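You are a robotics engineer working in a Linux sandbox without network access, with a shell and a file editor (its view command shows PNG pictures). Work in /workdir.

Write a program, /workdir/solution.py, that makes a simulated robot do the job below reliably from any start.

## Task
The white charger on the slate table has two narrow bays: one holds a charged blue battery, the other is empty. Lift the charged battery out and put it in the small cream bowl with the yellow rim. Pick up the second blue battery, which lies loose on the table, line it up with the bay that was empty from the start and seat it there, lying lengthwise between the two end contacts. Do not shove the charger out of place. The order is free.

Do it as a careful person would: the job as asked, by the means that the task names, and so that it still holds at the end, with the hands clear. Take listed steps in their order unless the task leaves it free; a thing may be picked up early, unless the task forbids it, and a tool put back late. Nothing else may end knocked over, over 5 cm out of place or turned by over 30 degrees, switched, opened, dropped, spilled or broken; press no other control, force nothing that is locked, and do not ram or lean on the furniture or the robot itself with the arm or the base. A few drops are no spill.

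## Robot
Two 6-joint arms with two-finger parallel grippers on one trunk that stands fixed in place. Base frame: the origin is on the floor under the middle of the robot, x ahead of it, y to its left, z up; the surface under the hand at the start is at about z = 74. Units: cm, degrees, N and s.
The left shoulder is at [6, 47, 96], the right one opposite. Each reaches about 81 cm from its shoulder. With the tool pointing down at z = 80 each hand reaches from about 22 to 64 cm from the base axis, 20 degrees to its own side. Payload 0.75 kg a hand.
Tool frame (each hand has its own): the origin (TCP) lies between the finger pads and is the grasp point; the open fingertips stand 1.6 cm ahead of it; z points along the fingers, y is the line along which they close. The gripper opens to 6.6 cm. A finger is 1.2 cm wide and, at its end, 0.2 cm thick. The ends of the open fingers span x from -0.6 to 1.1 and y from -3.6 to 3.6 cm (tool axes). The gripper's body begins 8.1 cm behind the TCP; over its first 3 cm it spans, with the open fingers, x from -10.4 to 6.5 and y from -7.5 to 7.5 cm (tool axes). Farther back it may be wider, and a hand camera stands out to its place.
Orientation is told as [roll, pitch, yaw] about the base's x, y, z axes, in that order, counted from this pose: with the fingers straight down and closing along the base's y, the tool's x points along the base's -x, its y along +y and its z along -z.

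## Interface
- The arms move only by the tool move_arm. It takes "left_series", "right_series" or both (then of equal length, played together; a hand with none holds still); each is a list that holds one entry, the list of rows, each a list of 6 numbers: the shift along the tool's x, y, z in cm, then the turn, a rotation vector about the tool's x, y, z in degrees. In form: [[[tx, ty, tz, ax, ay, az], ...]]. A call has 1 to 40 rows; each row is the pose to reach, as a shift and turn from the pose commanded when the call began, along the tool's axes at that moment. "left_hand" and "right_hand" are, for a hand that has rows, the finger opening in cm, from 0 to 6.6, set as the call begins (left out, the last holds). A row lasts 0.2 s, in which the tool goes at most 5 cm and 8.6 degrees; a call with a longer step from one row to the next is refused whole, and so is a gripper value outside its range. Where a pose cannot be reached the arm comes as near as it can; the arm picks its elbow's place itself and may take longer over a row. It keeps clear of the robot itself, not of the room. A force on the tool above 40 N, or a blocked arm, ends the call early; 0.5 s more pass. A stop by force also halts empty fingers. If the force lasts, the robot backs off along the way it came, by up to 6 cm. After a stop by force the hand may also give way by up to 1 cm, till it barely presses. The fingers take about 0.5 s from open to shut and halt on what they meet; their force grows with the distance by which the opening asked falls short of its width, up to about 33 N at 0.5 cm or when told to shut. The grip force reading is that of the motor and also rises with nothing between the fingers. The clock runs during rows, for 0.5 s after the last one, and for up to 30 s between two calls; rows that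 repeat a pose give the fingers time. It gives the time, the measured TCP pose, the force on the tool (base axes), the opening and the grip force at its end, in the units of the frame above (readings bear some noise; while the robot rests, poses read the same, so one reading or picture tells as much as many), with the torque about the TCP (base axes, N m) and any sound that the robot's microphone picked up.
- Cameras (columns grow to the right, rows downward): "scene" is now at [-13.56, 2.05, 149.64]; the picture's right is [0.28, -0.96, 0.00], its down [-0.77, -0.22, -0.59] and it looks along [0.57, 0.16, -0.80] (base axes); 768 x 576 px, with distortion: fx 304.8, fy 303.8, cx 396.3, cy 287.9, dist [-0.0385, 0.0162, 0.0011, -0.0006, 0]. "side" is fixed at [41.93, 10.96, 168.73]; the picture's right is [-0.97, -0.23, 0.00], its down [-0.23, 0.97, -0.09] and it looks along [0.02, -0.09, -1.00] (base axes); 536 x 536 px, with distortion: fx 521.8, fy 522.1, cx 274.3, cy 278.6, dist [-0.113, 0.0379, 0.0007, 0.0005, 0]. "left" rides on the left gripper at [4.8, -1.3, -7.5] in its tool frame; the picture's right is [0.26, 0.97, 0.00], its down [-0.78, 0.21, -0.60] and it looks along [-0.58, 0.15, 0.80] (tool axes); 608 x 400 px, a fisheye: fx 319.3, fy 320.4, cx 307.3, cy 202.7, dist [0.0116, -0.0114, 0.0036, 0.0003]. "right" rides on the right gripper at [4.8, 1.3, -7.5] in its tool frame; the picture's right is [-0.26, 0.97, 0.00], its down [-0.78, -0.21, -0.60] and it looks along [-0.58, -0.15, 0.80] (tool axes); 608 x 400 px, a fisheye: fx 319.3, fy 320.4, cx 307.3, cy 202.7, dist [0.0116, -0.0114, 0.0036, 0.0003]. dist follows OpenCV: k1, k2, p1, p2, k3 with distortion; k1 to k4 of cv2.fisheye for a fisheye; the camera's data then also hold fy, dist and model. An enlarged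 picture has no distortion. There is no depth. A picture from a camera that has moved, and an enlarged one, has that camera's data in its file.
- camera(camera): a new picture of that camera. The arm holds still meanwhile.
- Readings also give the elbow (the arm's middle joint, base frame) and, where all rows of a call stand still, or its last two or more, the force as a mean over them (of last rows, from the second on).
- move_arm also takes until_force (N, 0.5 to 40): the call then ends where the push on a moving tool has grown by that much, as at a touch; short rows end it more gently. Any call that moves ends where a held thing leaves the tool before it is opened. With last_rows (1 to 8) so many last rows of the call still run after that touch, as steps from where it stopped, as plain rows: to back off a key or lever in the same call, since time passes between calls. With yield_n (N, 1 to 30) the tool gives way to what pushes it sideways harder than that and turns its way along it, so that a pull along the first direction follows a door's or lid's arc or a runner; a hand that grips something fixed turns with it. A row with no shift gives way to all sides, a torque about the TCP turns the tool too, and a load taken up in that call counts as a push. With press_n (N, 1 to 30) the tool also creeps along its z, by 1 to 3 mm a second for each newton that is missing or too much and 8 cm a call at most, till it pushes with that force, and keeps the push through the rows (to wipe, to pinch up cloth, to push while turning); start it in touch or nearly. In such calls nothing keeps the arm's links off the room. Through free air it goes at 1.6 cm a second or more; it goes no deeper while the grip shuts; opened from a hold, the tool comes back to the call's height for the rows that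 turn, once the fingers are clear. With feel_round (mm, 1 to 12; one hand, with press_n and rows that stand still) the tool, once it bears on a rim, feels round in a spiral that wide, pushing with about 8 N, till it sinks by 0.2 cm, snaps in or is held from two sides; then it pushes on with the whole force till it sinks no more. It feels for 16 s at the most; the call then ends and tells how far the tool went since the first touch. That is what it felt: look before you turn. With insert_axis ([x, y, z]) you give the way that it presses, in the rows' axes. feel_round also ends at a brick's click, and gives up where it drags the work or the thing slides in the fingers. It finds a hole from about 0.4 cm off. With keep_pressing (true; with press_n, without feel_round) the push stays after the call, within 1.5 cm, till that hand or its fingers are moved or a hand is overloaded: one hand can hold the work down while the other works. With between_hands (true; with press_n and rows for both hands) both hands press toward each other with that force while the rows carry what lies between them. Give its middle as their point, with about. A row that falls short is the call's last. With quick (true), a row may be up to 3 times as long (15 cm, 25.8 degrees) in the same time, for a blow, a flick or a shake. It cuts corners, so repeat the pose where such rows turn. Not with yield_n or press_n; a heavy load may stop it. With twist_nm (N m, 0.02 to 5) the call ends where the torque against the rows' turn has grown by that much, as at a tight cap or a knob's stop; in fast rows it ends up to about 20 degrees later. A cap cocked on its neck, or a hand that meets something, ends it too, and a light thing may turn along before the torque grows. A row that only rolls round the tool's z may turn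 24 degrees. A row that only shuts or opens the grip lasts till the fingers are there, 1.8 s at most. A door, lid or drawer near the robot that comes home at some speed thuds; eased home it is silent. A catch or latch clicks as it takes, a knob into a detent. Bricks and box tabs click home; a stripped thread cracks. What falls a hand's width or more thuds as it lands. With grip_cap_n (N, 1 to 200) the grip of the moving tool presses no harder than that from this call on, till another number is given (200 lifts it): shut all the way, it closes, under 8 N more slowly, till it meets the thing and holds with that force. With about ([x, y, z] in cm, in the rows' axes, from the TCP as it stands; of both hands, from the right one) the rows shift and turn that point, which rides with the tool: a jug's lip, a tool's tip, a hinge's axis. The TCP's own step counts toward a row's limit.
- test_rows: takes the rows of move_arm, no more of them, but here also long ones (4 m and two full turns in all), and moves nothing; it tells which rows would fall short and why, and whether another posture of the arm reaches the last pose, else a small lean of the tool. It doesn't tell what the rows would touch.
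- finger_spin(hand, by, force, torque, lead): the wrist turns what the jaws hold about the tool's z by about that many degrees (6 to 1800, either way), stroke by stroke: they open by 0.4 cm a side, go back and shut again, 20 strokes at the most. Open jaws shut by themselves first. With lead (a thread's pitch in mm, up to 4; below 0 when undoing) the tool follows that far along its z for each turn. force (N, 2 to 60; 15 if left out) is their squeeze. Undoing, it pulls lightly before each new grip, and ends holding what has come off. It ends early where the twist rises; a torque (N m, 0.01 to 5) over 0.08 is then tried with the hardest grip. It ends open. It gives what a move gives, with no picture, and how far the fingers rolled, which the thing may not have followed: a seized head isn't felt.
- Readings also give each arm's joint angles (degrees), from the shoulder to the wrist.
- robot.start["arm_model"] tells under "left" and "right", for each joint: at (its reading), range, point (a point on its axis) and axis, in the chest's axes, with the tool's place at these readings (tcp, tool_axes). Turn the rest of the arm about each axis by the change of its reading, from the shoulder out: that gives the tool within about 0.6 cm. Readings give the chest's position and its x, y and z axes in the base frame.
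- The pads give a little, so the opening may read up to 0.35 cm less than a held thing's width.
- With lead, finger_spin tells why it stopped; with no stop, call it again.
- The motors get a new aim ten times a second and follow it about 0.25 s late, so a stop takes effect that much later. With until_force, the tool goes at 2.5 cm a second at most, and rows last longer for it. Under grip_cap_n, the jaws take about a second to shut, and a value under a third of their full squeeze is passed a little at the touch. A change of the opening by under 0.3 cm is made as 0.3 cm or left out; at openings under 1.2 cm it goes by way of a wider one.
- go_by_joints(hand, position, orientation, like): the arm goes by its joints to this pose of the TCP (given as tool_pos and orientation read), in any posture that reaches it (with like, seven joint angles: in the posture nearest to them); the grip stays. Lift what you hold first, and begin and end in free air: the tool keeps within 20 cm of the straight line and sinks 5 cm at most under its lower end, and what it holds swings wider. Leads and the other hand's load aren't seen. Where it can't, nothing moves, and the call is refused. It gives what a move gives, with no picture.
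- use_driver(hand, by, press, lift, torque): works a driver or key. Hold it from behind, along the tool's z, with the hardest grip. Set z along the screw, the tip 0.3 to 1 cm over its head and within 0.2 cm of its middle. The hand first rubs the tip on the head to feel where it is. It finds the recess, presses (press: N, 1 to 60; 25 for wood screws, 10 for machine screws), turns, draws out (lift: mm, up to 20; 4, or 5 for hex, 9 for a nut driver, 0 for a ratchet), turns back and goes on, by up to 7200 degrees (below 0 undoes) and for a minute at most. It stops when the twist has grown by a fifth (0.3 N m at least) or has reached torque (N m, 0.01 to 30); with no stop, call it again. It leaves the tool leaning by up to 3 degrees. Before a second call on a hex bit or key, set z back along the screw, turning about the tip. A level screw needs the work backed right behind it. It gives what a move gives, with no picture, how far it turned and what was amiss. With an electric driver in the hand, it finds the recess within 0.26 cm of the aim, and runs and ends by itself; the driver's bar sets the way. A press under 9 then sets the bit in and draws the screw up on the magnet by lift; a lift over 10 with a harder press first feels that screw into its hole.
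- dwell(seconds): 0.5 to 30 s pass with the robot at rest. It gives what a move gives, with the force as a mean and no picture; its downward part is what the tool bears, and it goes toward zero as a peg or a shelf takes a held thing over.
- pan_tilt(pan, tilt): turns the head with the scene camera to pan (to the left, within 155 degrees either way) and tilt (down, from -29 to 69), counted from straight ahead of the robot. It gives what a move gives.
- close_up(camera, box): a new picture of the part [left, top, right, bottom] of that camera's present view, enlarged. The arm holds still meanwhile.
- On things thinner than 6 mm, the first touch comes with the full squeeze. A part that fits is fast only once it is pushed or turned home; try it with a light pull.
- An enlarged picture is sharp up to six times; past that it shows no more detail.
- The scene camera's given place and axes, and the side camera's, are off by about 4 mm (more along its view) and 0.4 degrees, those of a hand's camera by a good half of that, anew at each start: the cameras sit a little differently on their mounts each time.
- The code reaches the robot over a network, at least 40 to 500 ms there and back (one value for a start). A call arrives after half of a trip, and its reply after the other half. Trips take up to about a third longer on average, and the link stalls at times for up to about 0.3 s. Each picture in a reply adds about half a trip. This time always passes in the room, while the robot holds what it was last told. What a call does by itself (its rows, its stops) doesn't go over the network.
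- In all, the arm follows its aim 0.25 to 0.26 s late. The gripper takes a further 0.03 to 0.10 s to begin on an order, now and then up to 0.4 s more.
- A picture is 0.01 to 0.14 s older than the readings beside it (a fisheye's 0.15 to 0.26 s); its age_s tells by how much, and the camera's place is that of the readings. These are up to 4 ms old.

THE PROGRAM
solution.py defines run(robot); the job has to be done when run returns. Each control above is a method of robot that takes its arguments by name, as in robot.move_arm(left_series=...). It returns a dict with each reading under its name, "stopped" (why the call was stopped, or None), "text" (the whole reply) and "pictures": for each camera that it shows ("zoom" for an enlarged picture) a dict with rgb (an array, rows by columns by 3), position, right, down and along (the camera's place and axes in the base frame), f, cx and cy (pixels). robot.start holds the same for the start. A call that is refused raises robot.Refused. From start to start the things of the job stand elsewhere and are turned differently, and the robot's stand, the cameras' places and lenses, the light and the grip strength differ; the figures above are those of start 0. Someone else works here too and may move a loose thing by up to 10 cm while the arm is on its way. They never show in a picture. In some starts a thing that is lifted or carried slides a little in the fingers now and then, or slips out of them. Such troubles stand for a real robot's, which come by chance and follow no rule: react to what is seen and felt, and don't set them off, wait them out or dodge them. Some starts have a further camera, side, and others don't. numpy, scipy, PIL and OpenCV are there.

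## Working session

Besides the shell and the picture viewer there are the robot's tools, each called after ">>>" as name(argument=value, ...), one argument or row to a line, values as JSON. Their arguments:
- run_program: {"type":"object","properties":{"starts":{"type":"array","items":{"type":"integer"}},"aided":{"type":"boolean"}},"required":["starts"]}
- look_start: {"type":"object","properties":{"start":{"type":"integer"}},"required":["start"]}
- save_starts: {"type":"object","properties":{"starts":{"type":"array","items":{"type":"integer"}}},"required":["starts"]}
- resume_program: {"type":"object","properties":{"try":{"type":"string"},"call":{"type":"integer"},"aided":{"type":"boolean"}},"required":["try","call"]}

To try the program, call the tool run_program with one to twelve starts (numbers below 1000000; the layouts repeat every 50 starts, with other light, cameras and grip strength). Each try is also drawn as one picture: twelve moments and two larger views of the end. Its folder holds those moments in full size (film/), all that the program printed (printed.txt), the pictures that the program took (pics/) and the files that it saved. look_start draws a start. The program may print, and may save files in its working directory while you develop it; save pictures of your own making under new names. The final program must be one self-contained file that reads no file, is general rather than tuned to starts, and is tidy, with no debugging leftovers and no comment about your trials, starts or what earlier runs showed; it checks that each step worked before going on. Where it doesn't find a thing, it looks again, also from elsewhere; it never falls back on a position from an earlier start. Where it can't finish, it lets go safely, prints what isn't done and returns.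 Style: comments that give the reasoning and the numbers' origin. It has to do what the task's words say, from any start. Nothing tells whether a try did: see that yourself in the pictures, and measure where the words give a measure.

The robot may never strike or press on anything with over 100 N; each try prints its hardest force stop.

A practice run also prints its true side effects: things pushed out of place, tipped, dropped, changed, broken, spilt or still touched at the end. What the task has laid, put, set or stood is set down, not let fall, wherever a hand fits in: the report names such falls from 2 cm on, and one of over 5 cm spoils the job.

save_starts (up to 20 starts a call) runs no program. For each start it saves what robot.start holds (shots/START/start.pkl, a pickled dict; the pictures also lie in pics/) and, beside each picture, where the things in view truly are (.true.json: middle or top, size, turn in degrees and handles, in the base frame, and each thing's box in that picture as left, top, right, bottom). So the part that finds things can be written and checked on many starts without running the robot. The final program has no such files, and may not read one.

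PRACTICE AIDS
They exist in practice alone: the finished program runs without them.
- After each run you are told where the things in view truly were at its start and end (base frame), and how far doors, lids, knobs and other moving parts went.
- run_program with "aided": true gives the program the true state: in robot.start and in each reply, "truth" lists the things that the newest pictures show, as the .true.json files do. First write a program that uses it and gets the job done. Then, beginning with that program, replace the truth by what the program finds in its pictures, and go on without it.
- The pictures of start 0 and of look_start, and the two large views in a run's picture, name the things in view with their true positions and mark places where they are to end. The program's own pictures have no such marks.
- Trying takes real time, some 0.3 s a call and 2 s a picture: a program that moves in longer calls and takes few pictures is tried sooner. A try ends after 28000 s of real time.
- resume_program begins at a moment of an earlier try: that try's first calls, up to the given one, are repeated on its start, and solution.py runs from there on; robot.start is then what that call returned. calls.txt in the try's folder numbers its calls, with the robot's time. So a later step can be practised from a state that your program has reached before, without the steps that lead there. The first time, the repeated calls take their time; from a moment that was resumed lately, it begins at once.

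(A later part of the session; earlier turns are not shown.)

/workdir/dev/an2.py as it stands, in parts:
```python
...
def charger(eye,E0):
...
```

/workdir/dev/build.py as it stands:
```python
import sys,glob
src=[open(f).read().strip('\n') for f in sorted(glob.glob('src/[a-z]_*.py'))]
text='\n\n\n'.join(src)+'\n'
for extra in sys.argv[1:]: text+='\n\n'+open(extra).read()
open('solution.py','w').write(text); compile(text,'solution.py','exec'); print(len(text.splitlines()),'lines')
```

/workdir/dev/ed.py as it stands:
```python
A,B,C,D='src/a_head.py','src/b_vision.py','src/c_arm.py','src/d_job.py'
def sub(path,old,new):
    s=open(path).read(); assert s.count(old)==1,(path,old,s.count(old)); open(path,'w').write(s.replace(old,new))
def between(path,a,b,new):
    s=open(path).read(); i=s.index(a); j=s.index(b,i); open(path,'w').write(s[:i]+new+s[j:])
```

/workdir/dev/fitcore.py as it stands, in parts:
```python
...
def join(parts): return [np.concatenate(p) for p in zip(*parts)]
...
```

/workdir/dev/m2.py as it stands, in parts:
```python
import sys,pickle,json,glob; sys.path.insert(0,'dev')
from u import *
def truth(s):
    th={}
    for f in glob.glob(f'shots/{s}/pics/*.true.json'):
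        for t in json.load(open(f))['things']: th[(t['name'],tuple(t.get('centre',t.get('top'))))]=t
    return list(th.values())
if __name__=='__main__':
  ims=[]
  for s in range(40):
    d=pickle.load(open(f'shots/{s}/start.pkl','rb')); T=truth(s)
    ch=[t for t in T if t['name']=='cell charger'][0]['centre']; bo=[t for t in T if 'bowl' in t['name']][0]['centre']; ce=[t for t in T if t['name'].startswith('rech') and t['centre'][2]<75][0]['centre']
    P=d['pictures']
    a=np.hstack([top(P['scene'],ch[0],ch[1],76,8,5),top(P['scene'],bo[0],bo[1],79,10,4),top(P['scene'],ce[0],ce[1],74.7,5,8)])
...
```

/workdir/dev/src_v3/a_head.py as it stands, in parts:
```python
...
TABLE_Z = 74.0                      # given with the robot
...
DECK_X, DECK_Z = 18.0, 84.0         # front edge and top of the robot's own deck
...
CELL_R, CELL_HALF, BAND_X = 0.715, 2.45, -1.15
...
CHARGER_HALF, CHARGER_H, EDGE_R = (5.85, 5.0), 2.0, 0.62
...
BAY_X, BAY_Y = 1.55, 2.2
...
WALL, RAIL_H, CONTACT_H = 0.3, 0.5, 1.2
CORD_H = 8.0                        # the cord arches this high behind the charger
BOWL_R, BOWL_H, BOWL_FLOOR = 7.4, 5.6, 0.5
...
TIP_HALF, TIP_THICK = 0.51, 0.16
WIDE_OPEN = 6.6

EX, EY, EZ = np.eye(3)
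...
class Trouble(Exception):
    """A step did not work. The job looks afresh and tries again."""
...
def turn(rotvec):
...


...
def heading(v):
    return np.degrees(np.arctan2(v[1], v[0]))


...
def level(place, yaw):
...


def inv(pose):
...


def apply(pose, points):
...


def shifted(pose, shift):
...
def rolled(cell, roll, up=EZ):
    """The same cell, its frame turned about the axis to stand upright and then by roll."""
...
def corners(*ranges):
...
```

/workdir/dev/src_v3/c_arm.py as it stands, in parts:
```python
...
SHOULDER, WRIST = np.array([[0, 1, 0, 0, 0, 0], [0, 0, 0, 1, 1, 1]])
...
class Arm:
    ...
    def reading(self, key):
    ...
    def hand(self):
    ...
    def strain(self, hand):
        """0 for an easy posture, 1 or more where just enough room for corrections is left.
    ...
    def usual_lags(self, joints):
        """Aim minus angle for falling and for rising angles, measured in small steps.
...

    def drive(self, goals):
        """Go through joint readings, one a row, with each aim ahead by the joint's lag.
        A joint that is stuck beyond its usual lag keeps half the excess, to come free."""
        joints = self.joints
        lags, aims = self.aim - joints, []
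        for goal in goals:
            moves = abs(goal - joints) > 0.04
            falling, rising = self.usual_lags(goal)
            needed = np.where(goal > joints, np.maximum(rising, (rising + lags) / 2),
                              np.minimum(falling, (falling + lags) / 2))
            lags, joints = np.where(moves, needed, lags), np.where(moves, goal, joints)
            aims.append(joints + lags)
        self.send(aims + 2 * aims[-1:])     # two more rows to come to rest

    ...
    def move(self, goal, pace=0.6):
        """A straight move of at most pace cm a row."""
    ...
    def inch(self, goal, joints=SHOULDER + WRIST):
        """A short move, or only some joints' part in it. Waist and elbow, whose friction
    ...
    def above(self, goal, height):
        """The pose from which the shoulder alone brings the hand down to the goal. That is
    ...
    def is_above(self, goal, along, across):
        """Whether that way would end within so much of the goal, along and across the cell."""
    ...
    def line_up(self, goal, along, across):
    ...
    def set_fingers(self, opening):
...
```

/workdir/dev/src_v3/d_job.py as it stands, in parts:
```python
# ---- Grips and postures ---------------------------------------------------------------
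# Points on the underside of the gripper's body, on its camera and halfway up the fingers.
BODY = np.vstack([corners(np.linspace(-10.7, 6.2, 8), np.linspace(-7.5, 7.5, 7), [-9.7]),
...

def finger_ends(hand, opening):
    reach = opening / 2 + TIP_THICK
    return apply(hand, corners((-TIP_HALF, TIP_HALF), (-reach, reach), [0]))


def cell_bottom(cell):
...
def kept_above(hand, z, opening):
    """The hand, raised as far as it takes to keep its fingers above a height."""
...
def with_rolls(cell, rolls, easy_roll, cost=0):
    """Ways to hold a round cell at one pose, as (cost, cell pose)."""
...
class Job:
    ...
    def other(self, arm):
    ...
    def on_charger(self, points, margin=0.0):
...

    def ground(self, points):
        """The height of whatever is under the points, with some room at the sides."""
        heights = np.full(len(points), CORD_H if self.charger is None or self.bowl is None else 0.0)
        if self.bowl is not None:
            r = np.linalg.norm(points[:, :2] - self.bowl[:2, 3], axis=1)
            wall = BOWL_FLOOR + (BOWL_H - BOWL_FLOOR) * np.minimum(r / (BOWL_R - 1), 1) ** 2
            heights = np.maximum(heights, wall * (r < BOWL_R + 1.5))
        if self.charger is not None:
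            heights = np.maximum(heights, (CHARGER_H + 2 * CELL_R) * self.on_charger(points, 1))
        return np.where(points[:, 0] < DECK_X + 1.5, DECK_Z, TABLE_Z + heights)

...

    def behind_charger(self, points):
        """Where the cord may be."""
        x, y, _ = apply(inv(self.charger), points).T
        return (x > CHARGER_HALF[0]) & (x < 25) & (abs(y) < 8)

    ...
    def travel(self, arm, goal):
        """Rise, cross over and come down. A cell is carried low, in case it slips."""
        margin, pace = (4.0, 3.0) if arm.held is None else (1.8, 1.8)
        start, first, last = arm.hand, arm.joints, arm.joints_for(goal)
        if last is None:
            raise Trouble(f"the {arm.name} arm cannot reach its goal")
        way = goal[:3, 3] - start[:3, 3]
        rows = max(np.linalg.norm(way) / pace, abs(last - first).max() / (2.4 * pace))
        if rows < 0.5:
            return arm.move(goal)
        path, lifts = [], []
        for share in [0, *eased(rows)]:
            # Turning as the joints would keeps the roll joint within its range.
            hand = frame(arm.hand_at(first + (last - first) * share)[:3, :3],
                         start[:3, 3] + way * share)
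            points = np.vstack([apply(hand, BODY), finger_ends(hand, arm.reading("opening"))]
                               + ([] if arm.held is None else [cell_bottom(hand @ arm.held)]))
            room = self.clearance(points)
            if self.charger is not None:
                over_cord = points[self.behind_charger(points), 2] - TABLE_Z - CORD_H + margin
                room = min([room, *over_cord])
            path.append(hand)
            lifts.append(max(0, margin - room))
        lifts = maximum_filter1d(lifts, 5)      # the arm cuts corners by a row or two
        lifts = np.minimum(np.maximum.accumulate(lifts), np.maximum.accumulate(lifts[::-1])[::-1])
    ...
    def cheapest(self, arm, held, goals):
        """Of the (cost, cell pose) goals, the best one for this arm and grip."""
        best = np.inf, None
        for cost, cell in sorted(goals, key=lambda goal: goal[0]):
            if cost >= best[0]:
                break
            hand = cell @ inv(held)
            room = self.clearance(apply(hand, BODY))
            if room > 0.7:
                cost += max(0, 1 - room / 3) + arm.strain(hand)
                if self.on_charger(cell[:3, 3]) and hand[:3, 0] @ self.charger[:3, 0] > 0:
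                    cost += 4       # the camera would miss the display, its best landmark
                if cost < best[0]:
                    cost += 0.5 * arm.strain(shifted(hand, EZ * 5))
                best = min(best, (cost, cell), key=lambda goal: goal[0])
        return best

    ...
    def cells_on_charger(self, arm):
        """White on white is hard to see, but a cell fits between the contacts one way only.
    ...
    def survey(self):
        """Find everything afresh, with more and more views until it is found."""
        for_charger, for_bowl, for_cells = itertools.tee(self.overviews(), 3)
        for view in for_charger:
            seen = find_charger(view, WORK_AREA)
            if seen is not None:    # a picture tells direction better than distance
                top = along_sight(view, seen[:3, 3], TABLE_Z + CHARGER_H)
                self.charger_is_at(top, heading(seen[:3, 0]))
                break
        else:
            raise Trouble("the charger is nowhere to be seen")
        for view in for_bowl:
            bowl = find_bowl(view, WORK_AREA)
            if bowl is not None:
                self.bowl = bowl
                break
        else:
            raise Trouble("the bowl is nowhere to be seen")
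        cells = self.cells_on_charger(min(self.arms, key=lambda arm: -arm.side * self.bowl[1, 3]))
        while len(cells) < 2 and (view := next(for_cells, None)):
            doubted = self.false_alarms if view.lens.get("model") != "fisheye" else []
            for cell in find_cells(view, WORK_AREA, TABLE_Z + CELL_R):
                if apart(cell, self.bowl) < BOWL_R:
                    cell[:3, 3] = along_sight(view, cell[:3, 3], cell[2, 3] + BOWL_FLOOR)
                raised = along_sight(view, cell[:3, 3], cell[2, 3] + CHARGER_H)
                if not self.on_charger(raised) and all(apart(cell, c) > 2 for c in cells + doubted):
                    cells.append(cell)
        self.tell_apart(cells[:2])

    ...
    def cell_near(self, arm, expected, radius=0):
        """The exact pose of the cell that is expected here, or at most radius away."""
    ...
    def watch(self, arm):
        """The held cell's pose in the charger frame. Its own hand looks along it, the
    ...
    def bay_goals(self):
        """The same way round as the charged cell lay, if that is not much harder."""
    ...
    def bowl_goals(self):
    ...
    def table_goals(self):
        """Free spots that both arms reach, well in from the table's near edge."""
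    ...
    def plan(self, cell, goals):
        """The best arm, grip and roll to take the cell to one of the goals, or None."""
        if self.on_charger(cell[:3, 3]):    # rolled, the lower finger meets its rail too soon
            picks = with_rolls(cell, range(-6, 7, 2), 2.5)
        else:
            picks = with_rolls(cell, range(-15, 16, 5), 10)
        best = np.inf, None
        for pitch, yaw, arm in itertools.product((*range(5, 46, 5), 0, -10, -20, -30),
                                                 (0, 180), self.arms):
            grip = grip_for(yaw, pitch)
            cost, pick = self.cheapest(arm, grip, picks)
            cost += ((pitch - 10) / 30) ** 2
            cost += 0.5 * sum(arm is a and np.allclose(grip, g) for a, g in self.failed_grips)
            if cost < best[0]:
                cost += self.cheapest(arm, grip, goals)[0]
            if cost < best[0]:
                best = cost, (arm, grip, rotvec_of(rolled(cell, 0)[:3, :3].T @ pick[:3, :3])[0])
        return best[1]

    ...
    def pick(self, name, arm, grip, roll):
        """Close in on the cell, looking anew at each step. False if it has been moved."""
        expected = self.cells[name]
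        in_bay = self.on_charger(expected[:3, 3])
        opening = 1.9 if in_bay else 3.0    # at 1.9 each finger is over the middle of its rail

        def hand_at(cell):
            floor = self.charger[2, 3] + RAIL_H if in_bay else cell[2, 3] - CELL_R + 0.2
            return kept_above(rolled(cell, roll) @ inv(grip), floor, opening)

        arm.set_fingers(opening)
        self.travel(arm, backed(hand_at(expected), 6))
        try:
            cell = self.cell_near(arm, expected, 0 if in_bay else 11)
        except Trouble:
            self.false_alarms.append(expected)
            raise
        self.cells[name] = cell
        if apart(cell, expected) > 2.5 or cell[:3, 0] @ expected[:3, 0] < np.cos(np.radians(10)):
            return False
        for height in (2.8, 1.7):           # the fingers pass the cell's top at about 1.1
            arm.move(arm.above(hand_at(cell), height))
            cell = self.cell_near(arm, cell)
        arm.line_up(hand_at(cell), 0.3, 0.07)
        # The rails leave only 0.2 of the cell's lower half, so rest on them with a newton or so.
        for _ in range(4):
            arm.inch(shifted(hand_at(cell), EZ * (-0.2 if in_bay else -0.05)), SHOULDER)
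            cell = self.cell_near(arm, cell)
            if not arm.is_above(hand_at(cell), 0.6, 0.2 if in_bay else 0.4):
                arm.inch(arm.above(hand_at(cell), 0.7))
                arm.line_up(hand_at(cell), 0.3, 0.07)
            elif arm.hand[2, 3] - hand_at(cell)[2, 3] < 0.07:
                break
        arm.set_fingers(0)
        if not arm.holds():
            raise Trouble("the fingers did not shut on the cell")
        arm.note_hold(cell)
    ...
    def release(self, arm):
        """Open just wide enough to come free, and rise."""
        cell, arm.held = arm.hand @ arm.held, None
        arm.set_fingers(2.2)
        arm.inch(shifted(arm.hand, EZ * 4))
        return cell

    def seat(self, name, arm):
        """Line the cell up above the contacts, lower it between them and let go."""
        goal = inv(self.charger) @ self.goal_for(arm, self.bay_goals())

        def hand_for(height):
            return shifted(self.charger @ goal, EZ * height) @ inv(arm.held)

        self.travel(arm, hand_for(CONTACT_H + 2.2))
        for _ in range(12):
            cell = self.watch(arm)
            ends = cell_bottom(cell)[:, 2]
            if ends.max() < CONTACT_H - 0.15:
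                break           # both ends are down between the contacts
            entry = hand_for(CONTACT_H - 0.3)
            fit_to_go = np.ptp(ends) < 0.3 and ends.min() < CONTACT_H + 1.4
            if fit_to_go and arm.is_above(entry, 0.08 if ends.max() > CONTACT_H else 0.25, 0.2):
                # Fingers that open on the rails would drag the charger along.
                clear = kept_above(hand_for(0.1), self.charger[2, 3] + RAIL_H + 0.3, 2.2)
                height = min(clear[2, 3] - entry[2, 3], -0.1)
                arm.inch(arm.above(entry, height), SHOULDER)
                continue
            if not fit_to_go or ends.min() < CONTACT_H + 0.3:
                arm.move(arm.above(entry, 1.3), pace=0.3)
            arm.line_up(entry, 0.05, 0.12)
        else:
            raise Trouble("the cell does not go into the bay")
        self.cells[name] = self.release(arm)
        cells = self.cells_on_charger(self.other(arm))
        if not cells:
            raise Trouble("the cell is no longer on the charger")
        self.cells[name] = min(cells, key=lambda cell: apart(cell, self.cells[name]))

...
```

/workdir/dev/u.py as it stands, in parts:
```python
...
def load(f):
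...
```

```bash
cd /workdir && cat > /tmp/e.py <<'E'
exec(open('dev/ed.py').read())
sub(A,'WIDE_OPEN = 6.6\n','WIDE_OPEN, JUST_OPEN = 6.6, 2.2     # the latter leaves 0.4 on each side of a cell\n')
between(C,'    def drive(self, goals):','        for goal in goals:','''    def drive(self, goals):
        """Go through joint readings, one a row, with each aim ahead by the joint's lag.
        A joint that is stuck beyond its usual lag keeps half the excess, to come free.
        One that is to stand still gets none, or the others' motion would shake it loose."""
        joints, aims = self.joints, []
        still = (abs(np.array(goals) - joints) <= 0.04).all(0)
        lags = np.where(still, self.usual_lags(joints).mean(0), self.aim - joints)
''')
between(D,'# Points on the underside','def finger_ends','''# Points on the underside of the gripper's body and on its camera.
BODY = np.vstack([corners(np.linspace(-10.7, 6.2, 8), np.linspace(-7.5, 7.5, 7), [-9.7]),
                  corners((3.5, 6.0), (-2.8, 0, 2.8), [-8.4])])


def finger_backs(hand, opening):
    """Points on the outer sides of the fingers, from halfway up to past their knuckles."""
    sections = ((-1.3, 1.0), 1.25, -2.25), ((-2.05, 1.5), 3.4, -4.5), ((-2.05, 1.5), 3.7, -7)
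    return apply(hand, np.vstack([corners(xs, (-opening / 2 - y, opening / 2 + y), [z])
                                  for xs, y, z in sections]))


''')
between(D,'    def ground(self','    def behind_charger','''    def ground(self, points, spare=1.5):
        """The height of whatever is under the points, or at most spare to their side."""
        heights = np.full(len(points), CORD_H if self.charger is None or self.bowl is None else 0.0)
        if self.bowl is not None:
            r = np.linalg.norm(points[:, :2] - self.bowl[:2, 3], axis=1)
            wall = BOWL_FLOOR + (BOWL_H - BOWL_FLOOR) * np.minimum(r / (BOWL_R - 1), 1) ** 2
            heights = np.maximum(heights, wall * (r < BOWL_R + spare))
        if self.charger is not None:
            heights = np.maximum(heights, (CHARGER_H + 2 * CELL_R) * self.on_charger(points, spare))
        return np.where(points[:, 0] < DECK_X + spare, DECK_Z, TABLE_Z + heights)

    def clearance(self, points, spare=1.5):
        return (points[:, 2] - self.ground(points, spare)).min()

''')
sub(D,'''            points = np.vstack([apply(hand, BODY), finger_ends(hand, arm.reading("opening"))]
''','''            points = np.vstack([apply(hand, BODY), finger_backs(hand, opening),
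                                finger_ends(hand, opening)]
''')
sub(D,'''        path, lifts = [], []
''','''        path, lifts, opening = [], [], arm.reading("opening")
''')
sub(D,'''            room = self.clearance(apply(hand, BODY))
            if room > 0.7:
                cost += max(0, 1 - room / 3) + arm.strain(hand)
''','''            body, backs = apply(hand, BODY), finger_backs(hand, JUST_OPEN)
            if self.clearance(np.vstack([body, backs]), 0.6) > 0.5:
                cost += max(0, 1 - self.clearance(body) / 3) + max(0, -self.clearance(backs) / 3)
                cost += arm.strain(hand)
''')
sub(D,"picks = with_rolls(cell, range(-15, 16, 5), 10)","picks = with_rolls(cell, range(-25, 26, 5), 12)")
between(D,'        opening = 1.9 if in_bay','        arm.set_fingers(opening)','''        opening = 1.9 if in_bay else JUST_OPEN      # at 1.9 each finger is over its rail's middle

        def hand_at(cell):
            floor = self.charger[2, 3] + RAIL_H if in_bay else cell[2, 3] - CELL_R
            return kept_above(rolled(cell, roll) @ inv(grip), floor, opening)

''')
between(D,'        # The rails leave only 0.2','            if not arm.is_above(hand_at(cell), 0.6','''        # The rails leave only 0.2 of the cell's lower half, and so does the table to a rolled
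        # hand. Then the fingers are to rest on them, with a newton or so.
        press = 0.2 if in_bay or abs(roll) > 12 else 0.05
        for _ in range(4):
            arm.inch(shifted(hand_at(cell), EZ * -press), SHOULDER)
            with contextlib.suppress(Trouble):      # glare may hide it; the grip will tell
                cell = self.cell_near(arm, cell)
''')
sub(D,"0.6, 0.2 if in_bay else 0.4):","0.6, opening / 2 - CELL_R - 0.04):")
sub(D,"arm.set_fingers(2.2)","arm.set_fingers(JUST_OPEN)")
between(D,'        self.travel(arm, hand_for(CONTACT_H + 2.2))','        else:\n            raise Trouble("the cell does not go','''        self.travel(arm, hand_for(CONTACT_H + 2.2))
        highest = CONTACT_H + 1.4       # from here it may sink, and after that only if it gains
        for _ in range(12):
            ends = cell_bottom(self.watch(arm))[:, 2]
            if ends.max() < CONTACT_H - 0.15:
                break           # both ends are down between the contacts
            entry = hand_for(CONTACT_H - 0.3)
            free = np.ptp(ends) < 0.3 and ends.min() < highest
            if free and arm.is_above(entry, 0.08 if ends.max() > CONTACT_H else 0.15, 0.2):
                # Fingers that open on the rails would drag the charger along.
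                clear = kept_above(hand_for(0.1), self.charger[2, 3] + RAIL_H + 0.3, JUST_OPEN)
                arm.inch(arm.above(entry, min(clear[2, 3] - entry[2, 3], -0.1)), SHOULDER)
                highest = ends.min() - 0.05
                continue
            if not free or ends.min() < CONTACT_H + 0.3:
                arm.move(arm.above(entry, 1.3), pace=0.3)
            arm.line_up(entry, 0.05, 0.12)
            highest = CONTACT_H + 1.4
''')
sub(D,'''        cells = self.cells_on_charger(min(self.arms, key=lambda arm: -arm.side * self.bowl[1, 3]))
''','''        arm = self.arms[int(self.bowl[1, 3] < self.charger[1, 3])]      # the one for the bowl
        cells = self.cells_on_charger(self.other(arm) if self.round % 3 == 2 else arm)
''')
E
python3 /tmp/e.py && cat > dev/t_mvd.py <<'E'
import sys,pickle,time,glob; sys.path.insert(0,'dev')
exec('\n'.join(open(f).read() for f in sorted(glob.glob('src/[a-z]_*.py'))))
from m2 import truth
np.set_printoptions(precision=1,suppress=True,linewidth=200)
class Rb: pass
def desc(p): return 'NONE' if p is None else f"{p[0].name[0]} p{np.degrees(np.arcsin(p[1][2,0]*-np.sign(p[1][0,0]))):.0f} r{p[2]:.0f}"
rng=np.random.default_rng(int(sys.argv[1]))
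for s in map(int,sys.argv[2:]):
    d=pickle.load(open(f'shots/{s}/start.pkl','rb')); T=truth(s); r=Rb(); r.start=d; job=Job(r)
    ch=[t for t in T if t['name']=='cell charger'][0]['centre']; bo=[t for t in T if 'bowl' in t['name']][0]['centre']; ce=[t for t in T if t['name'].startswith('rech') and t['centre'][2]<75][0]
    job.charger=level([*ch[:2],76],0); job.bowl=level([*bo[:2],74],0); job.bay=level([BAY_X,BAY_Y,CELL_R],0)
    sp=job.table_goals(); relay=min(sp,key=lambda g:g[0])[1][:3,3]
    for name,p0,goals in (('loose',np.array(ce['centre']),job.bay_goals()),('charged',relay,job.bowl_goals()),('charged',relay,job.bowl_goals())):
        while True:
            p=p0+turn(EZ*rng.uniform(0,360))@EX*rng.uniform(6,10)
            db,dc=np.linalg.norm(p[:2]-bo[:2]),np.linalg.norm(p[:2]-ch[:2])
            if db>10 and dc>10.3 and p[0]>21 and p[1]>-42: break
        cell=level(p,rng.uniform(0,360)); t=time.time()
        pl=job.plan(cell,goals); txt=desc(pl)
        if pl is None: txt+=' relay '+desc(job.plan(cell,sp))
        print(s,name,p[:2],f'h{heading(cell[:3,0]):.0f} bowl {db:.1f} chg {dc:.1f}:',txt,f'{time.time()-t:.1f}s',flush=True)
E
(python3 dev/t_mvd.py 0 $(seq 0 19) > /tmp/o1.txt & python3 dev/t_mvd.py 1 $(seq 20 39) > /tmp/o2.txt; wait); cat /tmp/o1.txt /tmp/o2.txt
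```

```text
0 loose [ 50.3 -22.9] h15 bowl 43.8 chg 22.9: NONE relay r p10 r0 0.6s
0 charged [39.2  1. ] h-31 bowl 22.2 chg 10.5: l p10 r0 0.4s
0 charged [23.  -5.5] h-164 bowl 37.0 chg 27.3: l p15 r5 0.3s
1 loose [ 48.1 -31.5] h1 bowl 46.8 chg 26.7: r p15 r-5 0.4s
1 charged [33.8 -4.8] h-97 bowl 18.6 chg 10.8: l p15 r0 0.4s
1 charged [23.  -1.9] h152 bowl 20.1 chg 21.8: l p10 r0 0.2s
2 loose [ 64.1 -14.1] h-119 bowl 35.5 chg 13.1: NONE relay r p40 r5 0.4s
2 charged [ 26.9 -10.8] h138 bowl 22.9 chg 28.3: l p10 r20 0.3s
2 charged [41.9 -4.2] h-113 bowl 14.4 chg 12.7: l p15 r15 0.4s
3 loose [ 26.9 -35.9] h140 bowl 43.4 chg 31.4: r p15 r5 0.2s
3 charged [45.9  8.7] h-171 bowl 18.7 chg 18.7: l p5 r0 0.3s
3 charged [37.1  9.4] h-40 bowl 10.0 chg 20.8: l p-10 r-20 0.1s
4 loose [ 49.1 -26.8] h-154 bowl 53.3 chg 26.8: NONE relay r p5 r0 0.9s
4 charged [26.3  7.5] h122 bowl 18.4 chg 24.5: l p-10 r5 0.4s
4 charged [22.6  6. ] h82 bowl 21.6 chg 27.8: l p5 r10 0.2s
5 loose [ 21.1 -24.1] h-60 bowl 45.3 chg 30.4: r p25 r-20 0.1s
5 charged [31.6 -6.8] h-44 bowl 25.2 chg 13.2: l p15 r0 0.4s
5 charged [36.9  2.6] h54 bowl 15.0 chg 11.0: l p5 r0 0.3s
6 loose [ 49.6 -24.1] h83 bowl 39.3 chg 14.1: r p25 r0 0.2s
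6 charged [37.2  2.4] h71 bowl 14.3 chg 17.6: l p0 r0 0.3s
6 charged [37.   4.5] h108 bowl 12.7 chg 19.2: l p-0 r0 0.4s
7 loose [ 33.3 -38.7] h-21 bowl 58.9 chg 35.5: r p20 r-5 0.5s
7 charged [25.7  4.8] h-134 bowl 21.0 chg 21.3: l p10 r-5 0.3s
7 charged [22.4  3.8] h-2 bowl 24.1 chg 23.9: l p10 r0 0.3s
8 loose [ 62.2 -37.1] h-87 bowl 49.3 chg 29.9: r p15 r10 0.4s
8 charged [21.9  0.1] h-77 bowl 33.7 chg 29.5: l p-10 r-25 0.4s
8 charged [22.3  4.6] h-104 bowl 32.0 chg 30.9: l p20 r-20 0.3s
9 loose [ 53.7 -32.5] h-98 bowl 56.5 chg 27.8: r p30 r0 0.2s
9 charged [38.9 -4.3] h5 bowl 26.1 chg 10.9: l p20 r-10 0.5s
9 charged [36.5 -7.5] h-15 bowl 29.2 chg 13.4: l p20 r-10 0.4s
10 loose [ 44.  -24.6] h-40 bowl 40.7 chg 20.4: r p30 r0 0.2s
10 charged [33.5 -7.1] h84 bowl 23.5 chg 16.3: l p20 r-5 0.5s
10 charged [33.1 -9.2] h96 bowl 25.5 chg 17.0: l p20 r-5 0.5s
11 loose [ 40.5 -18.8] h-25 bowl 36.3 chg 14.4: r p25 r0 0.2s
11 charged [25.4 -4. ] h-101 bowl 28.7 chg 19.2: l p5 r-5 0.3s
11 charged [38.6  3.8] h24 bowl 14.8 chg 10.6: l p5 r0 0.3s
12 loose [ 49.1 -25. ] h-12 bowl 35.9 chg 15.6: r p10 r0 0.2s
12 charged [23.5 -2.7] h87 bowl 28.5 chg 22.4: l p5 r10 0.3s
12 charged [35.3 -4.5] h45 bowl 20.3 chg 10.9: l p10 r-10 0.6s
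13 loose [ 32.4 -15.6] h-161 bowl 26.5 chg 16.2: r p15 r5 0.4s
13 charged [ 33.  -11.7] h104 bowl 22.5 chg 13.4: r p20 r0 0.5s
13 charged [22.1  0.8] h-134 bowl 15.6 chg 23.3: l p15 r-10 0.1s
14 loose [ 64.  -17.8] h-161 bowl 45.8 chg 22.9: NONE relay r p30 r0 0.4s
14 charged [22.2 -5.2] h52 bowl 28.1 chg 28.0: l p20 r5 0.3s
14 charged [22.   5.3] h16 bowl 19.9 chg 28.2: l p15 r5 0.3s
15 loose [ 39.7 -36.4] h-61 bowl 53.8 chg 31.8: r p25 r0 0.3s
15 charged [37.6  4.1] h99 bowl 13.3 chg 11.5: l p-0 r0 0.3s
15 charged [27.1 -9.3] h46 bowl 28.5 chg 18.0: l p20 r-10 0.4s
16 loose [ 55.4 -23.5] h137 bowl 38.7 chg 17.3: r p10 r-5 0.3s
16 charged [22.8  3.4] h-8 bowl 24.7 chg 25.6: l p10 r0 0.3s
16 charged [31.2 -7.1] h97 bowl 25.2 chg 13.7: l p15 r0 0.5s
17 loose [ 41.4 -25. ] h-176 bowl 47.4 chg 21.6: r p30 r5 0.4s
17 charged [24.4  8.3] h114 bowl 19.9 chg 28.5: l p-10 r5 0.3s
17 charged [33.9  8.7] h-68 bowl 14.4 chg 20.8: l p0 r0 0.4s
18 loose [ 50.1 -27.8] h-27 bowl 48.8 chg 27.8: NONE relay r p10 r0 0.4s
18 charged [29.9 -9.4] h89 bowl 34.3 chg 21.9: l p20 r-5 0.5s
18 charged [35.5  6.7] h-103 bowl 17.6 chg 15.7: l p5 r0 0.3s
19 loose [ 47.8 -17.4] h-32 bowl 40.8 chg 12.8: r p20 r0 0.3s
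19 charged [22.3 -3.1] h70 bowl 29.9 chg 22.4: l p10 r15 0.3s
19 charged [22.  -1.3] h32 bowl 28.5 chg 22.9: l p20 r10 0.3s
20 loose [ 36.9 -23.2] h52 bowl 36.6 chg 19.8: r p10 r0 0.4s
20 charged [21.7  4.3] h147 bowl 25.6 chg 24.8: l p15 r5 0.3s
20 charged [24.2 -1.9] h-89 bowl 26.0 chg 20.8: l p0 r-5 0.2s
21 loose [ 50.  -16.6] h-76 bowl 34.0 chg 11.6: r p20 r5 0.2s
21 charged [27.4  7.4] h48 bowl 18.5 chg 25.4: l p10 r5 0.2s
21 charged [24.4  3.9] h94 bowl 22.9 chg 26.7: l p-0 r5 0.2s
22 loose [ 38.1 -25.4] h175 bowl 36.1 chg 21.4: r p20 r5 0.4s
22 charged [28.7 -8.1] h100 bowl 23.2 chg 16.2: l p15 r0 0.5s
22 charged [23.6 -0.7] h-136 bowl 22.1 chg 21.5: l p10 r-5 0.3s
23 loose [ 44.2 -25.6] h-30 bowl 44.4 chg 20.6: r p25 r0 0.3s
23 charged [24.   1.6] h-129 bowl 20.1 chg 21.7: l p5 r-5 0.3s
23 charged [29.4  9.3] h-177 bowl 10.6 chg 20.9: l p20 r-15 0.3s
24 loose [ 50.2 -22.8] h53 bowl 44.3 chg 17.8: r p30 r5 0.3s
24 charged [33.7 -7.9] h-77 bowl 27.1 chg 16.3: l p20 r0 0.4s
24 charged [33.3  8.6] h69 bowl 10.8 chg 21.3: l p5 r0 0.3s
25 loose [ 47.2 -11.4] h-50 bowl 31.9 chg 11.7: NONE relay r p10 r0 0.5s
25 charged [35.6 -5.5] h99 bowl 27.8 chg 15.1: l p20 r0 0.5s
25 charged [38.6  0.4] h-101 bowl 21.2 chg 11.1: l p10 r0 0.4s
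26 loose [ 34.3 -16.3] h77 bowl 36.9 chg 15.4: r p15 r5 0.4s
26 charged [24.1 -7.1] h-13 bowl 29.3 chg 20.7: l p-10 r-15 0.3s
26 charged [34.6  6.4] h-38 bowl 14.2 chg 15.2: l p0 r0 0.4s
27 loose [ 40.5 -18.1] h9 bowl 33.9 chg 13.7: r p20 r-5 0.3s
27 charged [25.5 -8.6] h-62 bowl 29.7 chg 19.4: l p5 r-10 0.3s
27 charged [30.3  9.1] h76 bowl 14.1 chg 20.1: l p-0 r0 0.3s
28 loose [ 63.1 -25.9] h-63 bowl 52.3 chg 24.8: r p30 r15 0.4s
28 charged [33.8  6.4] h114 bowl 16.8 chg 19.5: l p5 r0 0.5s
28 charged [27.6 -6.3] h143 bowl 30.9 chg 22.1: l p5 r10 0.2s
29 loose [ 45.8 -22.2] h152 bowl 42.7 chg 17.3: r p20 r0 0.3s
29 charged [36.7  5.3] h137 bowl 13.9 chg 12.9: l p-0 r0 0.4s
29 charged [28.7 -8.5] h155 bowl 28.2 chg 16.3: l p10 r15 0.3s
30 loose [ 39.2 -30.1] h-68 bowl 53.4 chg 27.2: r p30 r0 0.3s
30 charged [25.5  6.9] h71 bowl 21.9 chg 26.8: l p5 r5 0.3s
30 charged [37.  -0.2] h92 bowl 23.7 chg 13.5: l p10 r0 0.5s
31 loose [ 50.7 -16.3] h-85 bowl 27.5 chg 12.8: r p10 r5 0.3s
31 charged [27.9 -6.2] h135 bowl 23.0 chg 16.7: l p5 r10 0.2s
31 charged [22.4  4.1] h164 bowl 22.4 chg 24.0: l p10 r0 0.3s
32 loose [ 24.7 -22.1] h-98 bowl 43.3 chg 23.3: r p10 r-15 0.2s
32 charged [24.8  5.8] h132 bowl 21.5 chg 25.3: l p-10 r5 0.3s
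32 charged [35.3  4.3] h102 bowl 15.0 chg 17.1: l p-0 r0 0.4s
33 loose [ 28.8 -17.4] h-152 bowl 40.5 chg 20.1: r p25 r5 0.3s
33 charged [32.3 -8.7] h-145 bowl 31.1 chg 12.8: l p15 r15 0.5s
33 charged [23.7 -0. ] h176 bowl 27.0 chg 21.5: l p15 r0 0.3s
34 loose [ 41.6 -10.4] h-178 bowl 31.2 chg 10.9: r p20 r-5 0.3s
34 charged [31.6 -7. ] h-83 bowl 31.5 chg 14.9: l p15 r0 0.5s
34 charged [23.5 -1.1] h-13 bowl 32.0 chg 21.2: l p10 r0 0.3s
35 loose [ 35.3 -20.8] h-55 bowl 40.0 chg 17.9: r p20 r0 0.2s
35 charged [36.3  6.3] h68 bowl 19.2 chg 21.0: l p10 r0 0.6s
35 charged [24.6  4.3] h-57 bowl 30.7 chg 28.8: l p-10 r-5 0.4s
36 loose [ 27.3 -13.8] h-135 bowl 31.1 chg 26.3: l p30 r15 0.3s
36 charged [27.2 -7.6] h111 bowl 25.2 chg 23.7: l p10 r15 0.3s
36 charged [22.3  6. ] h72 bowl 16.6 chg 28.1: l p5 r15 0.1s
37 loose [ 35.7 -22.2] h130 bowl 44.0 chg 19.3: r p20 r0 0.3s
37 charged [25.3 -5.8] h137 bowl 32.9 chg 19.4: l p-0 r10 0.2s
37 charged [23.9 -0.1] h178 bowl 29.4 chg 21.2: l p15 r0 0.3s
38 loose [ 47.7 -32. ] h-91 bowl 39.1 chg 22.0: r p20 r0 0.2s
38 charged [23.6 -5.6] h-34 bowl 15.3 chg 26.4: r p15 r-5 0.3s
38 charged [37.2 -7.2] h-0 bowl 12.4 chg 12.7: r p15 r5 0.4s
39 loose [ 47.3 -19.3] h-142 bowl 34.7 chg 14.6: r p15 r0 0.4s
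39 charged [ 32.9 -10. ] h131 bowl 22.3 chg 12.7: l p20 r5 0.4s
39 charged [30.4 -8.1] h161 bowl 20.6 chg 14.5: l p20 r5 0.4s
```

```bash
cd /workdir && cat > dev/t_adj.py <<'E'
exec(open('dev/t_mvd.py').read().split('rng=')[0])
for s in map(int,sys.argv[1:]):
    d=pickle.load(open(f'shots/{s}/start.pkl','rb')); T=truth(s); r=Rb(); r.start=d; job=Job(r)
    ch=[t for t in T if t['name']=='cell charger'][0]['centre']; bo=[t for t in T if 'bowl' in t['name']][0]['centre']
    job.charger=level([*ch[:2],76],0); job.bowl=level([*bo[:2],74],0); job.bay=level([BAY_X,BAY_Y,CELL_R],0)
    sp=job.table_goals(); relay=min(sp,key=lambda g:g[0])[1][:3,3]; print(s,'relay',relay[:2],'bowl',bo[:2],'chg',ch[:2])
    for c,R in ((bo,9.8),(ch,10.2)):
      for a in range(0,360,25):
        p=np.r_[c[:2],74.715]+turn(EZ*a)@EX*R
        if np.linalg.norm(p[:2]-relay[:2])>11 or np.linalg.norm(p[:2]-bo[:2])<9.7 or np.linalg.norm(p[:2]-ch[:2])<10.1 or p[0]<20.5: continue
        out=[]
        for h in (90,60,30,0,120,150):
            cell=level(p,a+h); pl=job.plan(cell,job.bowl_goals()); txt=desc(pl)
            if pl is None: txt='via '+desc(job.plan(cell,sp))
            out.append(txt)
        print('  ','bowl' if c is bo else 'chg ',p[:2],' | '.join(out),flush=True)
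E
(python3 dev/t_adj.py 15 1 2 13 22 > /tmp/o1.txt & python3 dev/t_adj.py 3 38 39 36 31 > /tmp/o2.txt; wait); cat /tmp/o1.txt /tmp/o2.txt
```

```text
15 relay [30.  0.] bowl [37.0, 17.4] chg [44.6, -5.0]
   bowl [30.1 10.5] via NONE | l p-10 r20 | l p10 r15 | l p5 r0 | l p10 r20 | l p10 r15
   bowl [33.6  8.2] l p5 r25 | l p-10 r20 | l p-10 r20 | l p5 r0 | l p20 r15 | l p10 r15
   bowl [37.9  7.6] l p5 r25 | l p5 r25 | l p-10 r20 | l p5 r0 | l p20 r15 | l p10 r15
   chg  [38.7  3.4] l p5 r0 | l p5 r0 | l p5 r0 | l p5 r0 | l p-0 r5 | l p5 r0
   chg  [35.8  0.1] l p5 r10 | l p5 r5 | l p5 r0 | l p5 r0 | l p5 r0 | l p10 r5
   chg  [34.4 -4.1] l p15 r0 | l p15 r5 | l p5 r10 | l p15 r5 | l p15 r0 | l p15 r0
   chg  [35.  -8.5] l p20 r5 | l p20 r10 | l p15 r15 | l p5 r20 | l p20 r-5 | l p20 r-10
1 relay [30.  0.] bowl [35.8, 13.7] chg [44.6, -5.0]
   bowl [26.6 10.3] via NONE | via NONE | via NONE | l p5 r0 | via NONE | l p0 r25
   bowl [28.9  6.8] via NONE | via r p30 r10 | via r p25 r-5 | l p5 r-5 | l p10 r20 | l p10 r15
   bowl [32.4  4.5] l p5 r25 | l p-10 r20 | l p-10 r20 | l p5 r0 | l p20 r15 | l p10 r15
   bowl [36.7  3.9] via NONE | l p5 r25 | l p0 r25 | l p5 r0 | l p20 r15 | via r p25 r-5
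   chg  [38.7  3.4] via NONE | via NONE | via NONE | l p5 r0 | via r p25 r5 | l p5 r0
   chg  [35.8  0.1] l p5 r10 | l p5 r5 | l p5 r0 | l p5 r0 | l p5 r0 | l p10 r5
   chg  [34.4 -4.1] l p15 r0 | l p10 r5 | l p5 r10 | l p15 r5 | l p10 r0 | l p15 r0
   chg  [35.  -8.5] l p20 r5 | l p20 r10 | l p15 r15 | l p5 r20 | l p20 r-5 | l p20 r-10
2 relay [32. -4.] bowl [37.5, 9.5] chg [54.6, -5.0]
   bowl [28.3  6.1] via NONE | via NONE | via r p25 r-25 | l p5 r0 | via NONE | l p5 r20
   bowl [30.6  2.6] l p0 r25 | l p-10 r20 | l p10 r15 | l p5 r0 | l p20 r15 | l p10 r15
   bowl [34.1  0.3] via r p5 r25 | l p5 r25 | l p-10 r20 | l p5 r0 | l p20 r15 | r p20 r15
   bowl [38.4 -0.3] via r p5 r25 | r p20 r15 | l p5 r25 | l p5 r5 | r p20 r15 | r p20 r15
13 relay [30. -4.] bowl [34.1, 10.8] chg [44.6, -5.0]
   bowl [27.2  3.9] via NONE | via NONE | via r p25 r-20 | l p5 r-5 | via NONE | l p5 r20
   bowl [30.7  1.6] l p5 r25 | r p20 r15 | l p-10 r20 | l p5 r0 | l p20 r15 | l p10 r15
   bowl [35.  1.] via r p0 r25 | r p20 r15 | l p5 r25 | l p5 r0 | r p20 r15 | via r p25 r0
   chg  [35.8  0.1] r p20 r0 | r p20 r-15 | via r p10 r-15 | r p20 r-15 | l p5 r0 | l p5 r10
   chg  [34.4 -4.1] l p10 r5 | l p-0 r10 | l p5 r10 | l p10 r5 | l p10 r0 | l p15 r0
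   chg  [35.  -8.5] l p20 r5 | l p20 r10 | l p10 r15 | l p10 r20 | l p20 r-5 | l p20 r-10
22 relay [30.  0.] bowl [42.7, 10.4] chg [44.6, -5.0]
   bowl [33.5  7. ] l p5 r25 | l p-10 r20 | l p10 r15 | l p5 r0 | l p20 r15 | l p10 r15
   bowl [35.8  3.5] l p5 r25 | l p-10 r20 | l p10 r15 | l p5 r0 | l p20 r15 | l p20 r15
   chg  [35.8  0.1] l p5 r10 | l p5 r5 | l p10 r0 | l p10 r-5 | l p5 r0 | l p5 r10
   chg  [34.4 -4.1] l p10 r5 | l p10 r5 | l p5 r10 | l p15 r5 | l p10 r0 | l p15 r0
   chg  [35.  -8.5] l p20 r5 | l p20 r10 | l p15 r15 | l p0 r20 | l p20 r-5 | l p20 r-10
3 relay [40.  2.] bowl [27.2, 7.5] chg [44.7, -10.0]
   bowl [37.   7.5] l p5 r25 | l p20 r15 | l p10 r15 | l p5 r0 | l p-10 r20 | l p-10 r20
   bowl [36.1 11.6] l p5 r25 | l p20 r15 | l p10 r15 | l p5 r0 | l p-10 r20 | l p-10 r20
   bowl [32.1 -1. ] r p5 r25 | r p20 r15 | r p15 r15 | l p5 r0 | r p20 r15 | r p15 r15
   bowl [35.2  1.9] r p5 r25 | r p-10 r20 | r p15 r15 | l p5 r0 | r p20 r15 | l p5 r25
   bowl [36.9  5.8] l p5 r25 | l p20 r15 | l p10 r15 | l p5 r0 | l p5 r25 | l p-10 r20
   chg  [47.3 -0.1] l p20 r10 | l p20 r0 | l p20 r-5 | r p20 r-5 | l p20 r15 | r p20 r0
   chg  [42.9  0. ] r p15 r-5 | l p15 r5 | l p15 r0 | r p15 r-5 | r p15 r-5 | r p15 r0
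   chg  [38.8 -1.6] r p15 r0 | r p15 r0 | l p10 r5 | r p15 r0 | r p15 r0 | r p15 r0
   chg  [35.9 -4.9] r p15 r5 | r p15 r0 | r p15 r0 | r p15 r5 | r p15 r0 | r p15 r5
38 relay [30. -8.] bowl [34.8, 4.9] chg [49.6, -10.0]
   bowl [25.6  1.5] via NONE | via NONE | via NONE | l p15 r0 | via NONE | via NONE
   bowl [27.9 -2. ] via NONE | via r p35 r10 | via r p25 r-15 | l p5 r0 | via NONE | r p10 r15
   bowl [31.4 -4.3] via NONE | r p20 r15 | r p15 r15 | l p5 r5 | r p20 r15 | r p15 r15
   bowl [35.7 -4.9] r p5 r25 | r p20 r15 | r p15 r15 | r p15 r0 | r p20 r15 | r p15 r15
   bowl [39.7 -3.6] via NONE | r p20 r15 | r p15 r15 | r p15 r0 | r p20 r15 | via r p25 r-5
   chg  [39.4 -9.1] r p15 r0 | r p15 r0 | r p15 r0 | r p15 r0 | r p15 r0 | r p15 r0
39 relay [30. -2.] bowl [33.0, 12.3] chg [44.6, -5.0]
   bowl [26.1  5.4] via NONE | via NONE | via r p25 r-20 | l p5 r-5 | via NONE | l p5 r20
   bowl [29.6  3.1] l p5 r25 | l p-10 r20 | r p20 r15 | l p5 r0 | l p20 r15 | l p10 r15
   bowl [33.9  2.5] via r p0 r25 | l p5 r25 | l p0 r25 | l p5 r0 | r p20 r15 | r p20 r15
   bowl [37.9  3.8] via NONE | via NONE | l p5 r25 | l p5 r0 | via NONE | l p5 r25
   chg  [38.7  3.4] via NONE | via NONE | l p-10 r10 | l p5 r0 | via NONE | l p-10 r10
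   chg  [35.8  0.1] l p10 r5 | l p20 r0 | l p15 r-5 | l p5 r0 | l p5 r0 | l p10 r5
   chg  [34.4 -4.1] l p10 r5 | l p10 r5 | l p5 r10 | l p10 r5 | l p10 r5 | l p10 r-5
   chg  [35.  -8.5] l p20 r5 | l p20 r10 | l p5 r20 | l p5 r20 | l p20 r0 | l p20 r-10
36 relay [30.  0.] bowl [35.2, 16.3] chg [49.7, 0.0]
   bowl [28.3  9.4] via NONE | via r p30 r10 | via r p25 r-10 | l p5 r-5 | l p5 r25 | l p10 r15
   bowl [31.8  7.1] l p5 r25 | l p-10 r20 | l p-10 r20 | l p5 r0 | l p20 r15 | l p10 r15
   bowl [36.1  6.5] l p5 r25 | l p5 r25 | l p-10 r20 | l p5 r0 | l p20 r15 | l p10 r15
   chg  [39.5  0.9] l p5 r5 | l p5 r5 | l p5 r5 | l p5 r5 | l p5 r5 | l p10 r0
   chg  [40.1 -3.5] l p20 r0 | l p20 r5 | l p0 r15 | l p10 r15 | l p20 r5 | l p20 r-5
31 relay [30.  0.] bowl [43.9, 10.4] chg [44.6, -5.0]
   bowl [34.7  7. ] l p5 r25 | l p-10 r20 | l p10 r15 | l p5 r0 | l p20 r15 | l p10 r15
   bowl [37.   3.5] l p5 r25 | l p-10 r20 | l p10 r15 | l p5 r0 | l p20 r15 | l p20 r15
   chg  [35.8  0.1] l p5 r10 | l p5 r5 | l p10 r0 | l p5 r0 | l p5 r0 | l p10 r5
   chg  [34.4 -4.1] l p10 r5 | l p15 r5 | l p5 r10 | l p15 r5 | l p10 r0 | l p15 r0
   chg  [35.  -8.5] l p20 r5 | l p20 r10 | l p15 r15 | l p10 r20 | l p20 r-5 | l p20 r-10
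```

```bash
cd /workdir && python3 dev/build.py dev/trace.py && python3 dev/t_plan.py 0 2 8 9 14 18 21 24 28 35 2>&1 | cut -c1-170
```

```text
1496 lines
0 loose N
   relay r p30 r0 q[ 52  59  52 -29  53  66] -> [30.  0.] h120 r0 c0.0 q[ 53  45  86  41  44 -96]
   bowl l p5 r0 q[63 47 76  0 52  3] -> [48.9 20.9] h40 r0 c0.0 q[  30   46   77    5   59 -113] 1.6s
2 loose N
   bowl r p20 r2 q[ 42  62  43 -14  59  48] -> [37.5  9.5] h60 r0 c4.7 q[61 62 46  0 52  1] 0.3s
8 loose r p15 r0 q[  10   53   64   10   74 -143] -> [51.1 -7.8] h0 r5 c0.3 q[43 53 62 -8 52 48]
   relay r p15 r0 q[ 41  49  69 -12  52  48] -> [30.  0.] h120 r0 c0.0 q[ 58  46  79  18  49 -73]
   bowl l p15 r5 q[61 42 88  8 36 -4] -> [53.6 11.5] h140 r0 c0.4 q[36 53 64  1 48 -4] 2.1s
9 loose r p30 r0 q[  11   34  110   54   33 -107] -> [51.2 -2.8] h0 r0 c1.3 q[ 52  58  54 -30  52  67]
   relay r p25 r0 q[ 47  52  65 -25  48  61] -> [30.  0.] h120 r0 c0.0 q[ 54  45  84  33  45 -88]
   bowl l p5 r0 q[63 47 76  0 52  3] -> [37.8 21.7] h40 r0 c0.0 q[  36   32  106    7   44 -109] 1.7s
14 loose N
   relay r p30 r0 q[ 52  60  51 -29  53  66] -> [30.  0.] h120 r0 c0.0 q[ 53  45  86  41  44 -96]
   bowl l p5 r0 q[63 47 76  0 52  3] -> [36.6 18.9] h40 r0 c0.0 q[  40   32  104    7   44 -105] 1.7s
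18 loose N
   relay r p30 r0 q[ 52  59  52 -29  53  67] -> [30.  0.] h120 r0 c0.0 q[ 53  45  86  41  44 -96]
   bowl l p5 r0 q[63 47 76  0 52  3] -> [45.9 20.9] h40 r0 c0.0 q[  31   41   86    6   54 -112] 1.6s
21 loose r p30 r0 q[ 36  49  77 -23  27  38] -> [51.1 -2.8] h180 r0 c3.2 q[ 52  58  54 -30  52  67]
   relay r p25 r0 q[ 47  52  65 -25  48  62] -> [30.  0.] h120 r0 c0.0 q[ 54  45  84  33  45 -88]
   bowl l p5 r0 q[63 47 76  0 52  3] -> [43.4 16.7] h40 r0 c0.0 q[  37   42   85    6   54 -106] 1.8s
24 loose r p30 r5 q[ 35  57  61 -35  58 102] -> [51.2 -2.8] h0 r0 c1.3 q[ 52  58  54 -30  52  67]
   relay r p25 r0 q[ 47  52  65 -25  48  61] -> [30.  0.] h120 r0 c0.0 q[ 54  45  84  33  45 -88]
   bowl l p5 r0 q[63 47 76  0 52  3] -> [35.9 19.1] h40 r0 c0.0 q[  41   32  106    7   44 -104] 1.8s
28 loose r p30 r-5 q[ 17  58  60  34  55 -94] -> [51.1 -2.8] h0 r0 c1.2 q[ 52  58  54 -30  52  67]
   relay r p25 r0 q[ 47  52  65 -25  48  62] -> [30.  0.] h120 r0 c0.0 q[ 54  45  84  33  45 -88]
   bowl l p5 r0 q[63 47 76  0 52  3] -> [41.  21.6] h40 r0 c0.0 q[  34   35   99    6   48 -110] 2.0s
35 loose r p15 r5 q[ 26  29 114  25  29 -52] -> [51.1 -7.8] h0 r5 c0.3 q[43 52 62 -8 52 48]
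   relay r p15 r0 q[ 41  49  69 -13  51  48] -> [30.  0.] h120 r0 c0.0 q[ 58  46  79  18  49 -73]
   bowl l p10 r0 q[63 44 82 -1 44  4] -> [53.5 14.8] h140 r0 c0.2 q[34 52 65  1 53 -7] 2.1s
```

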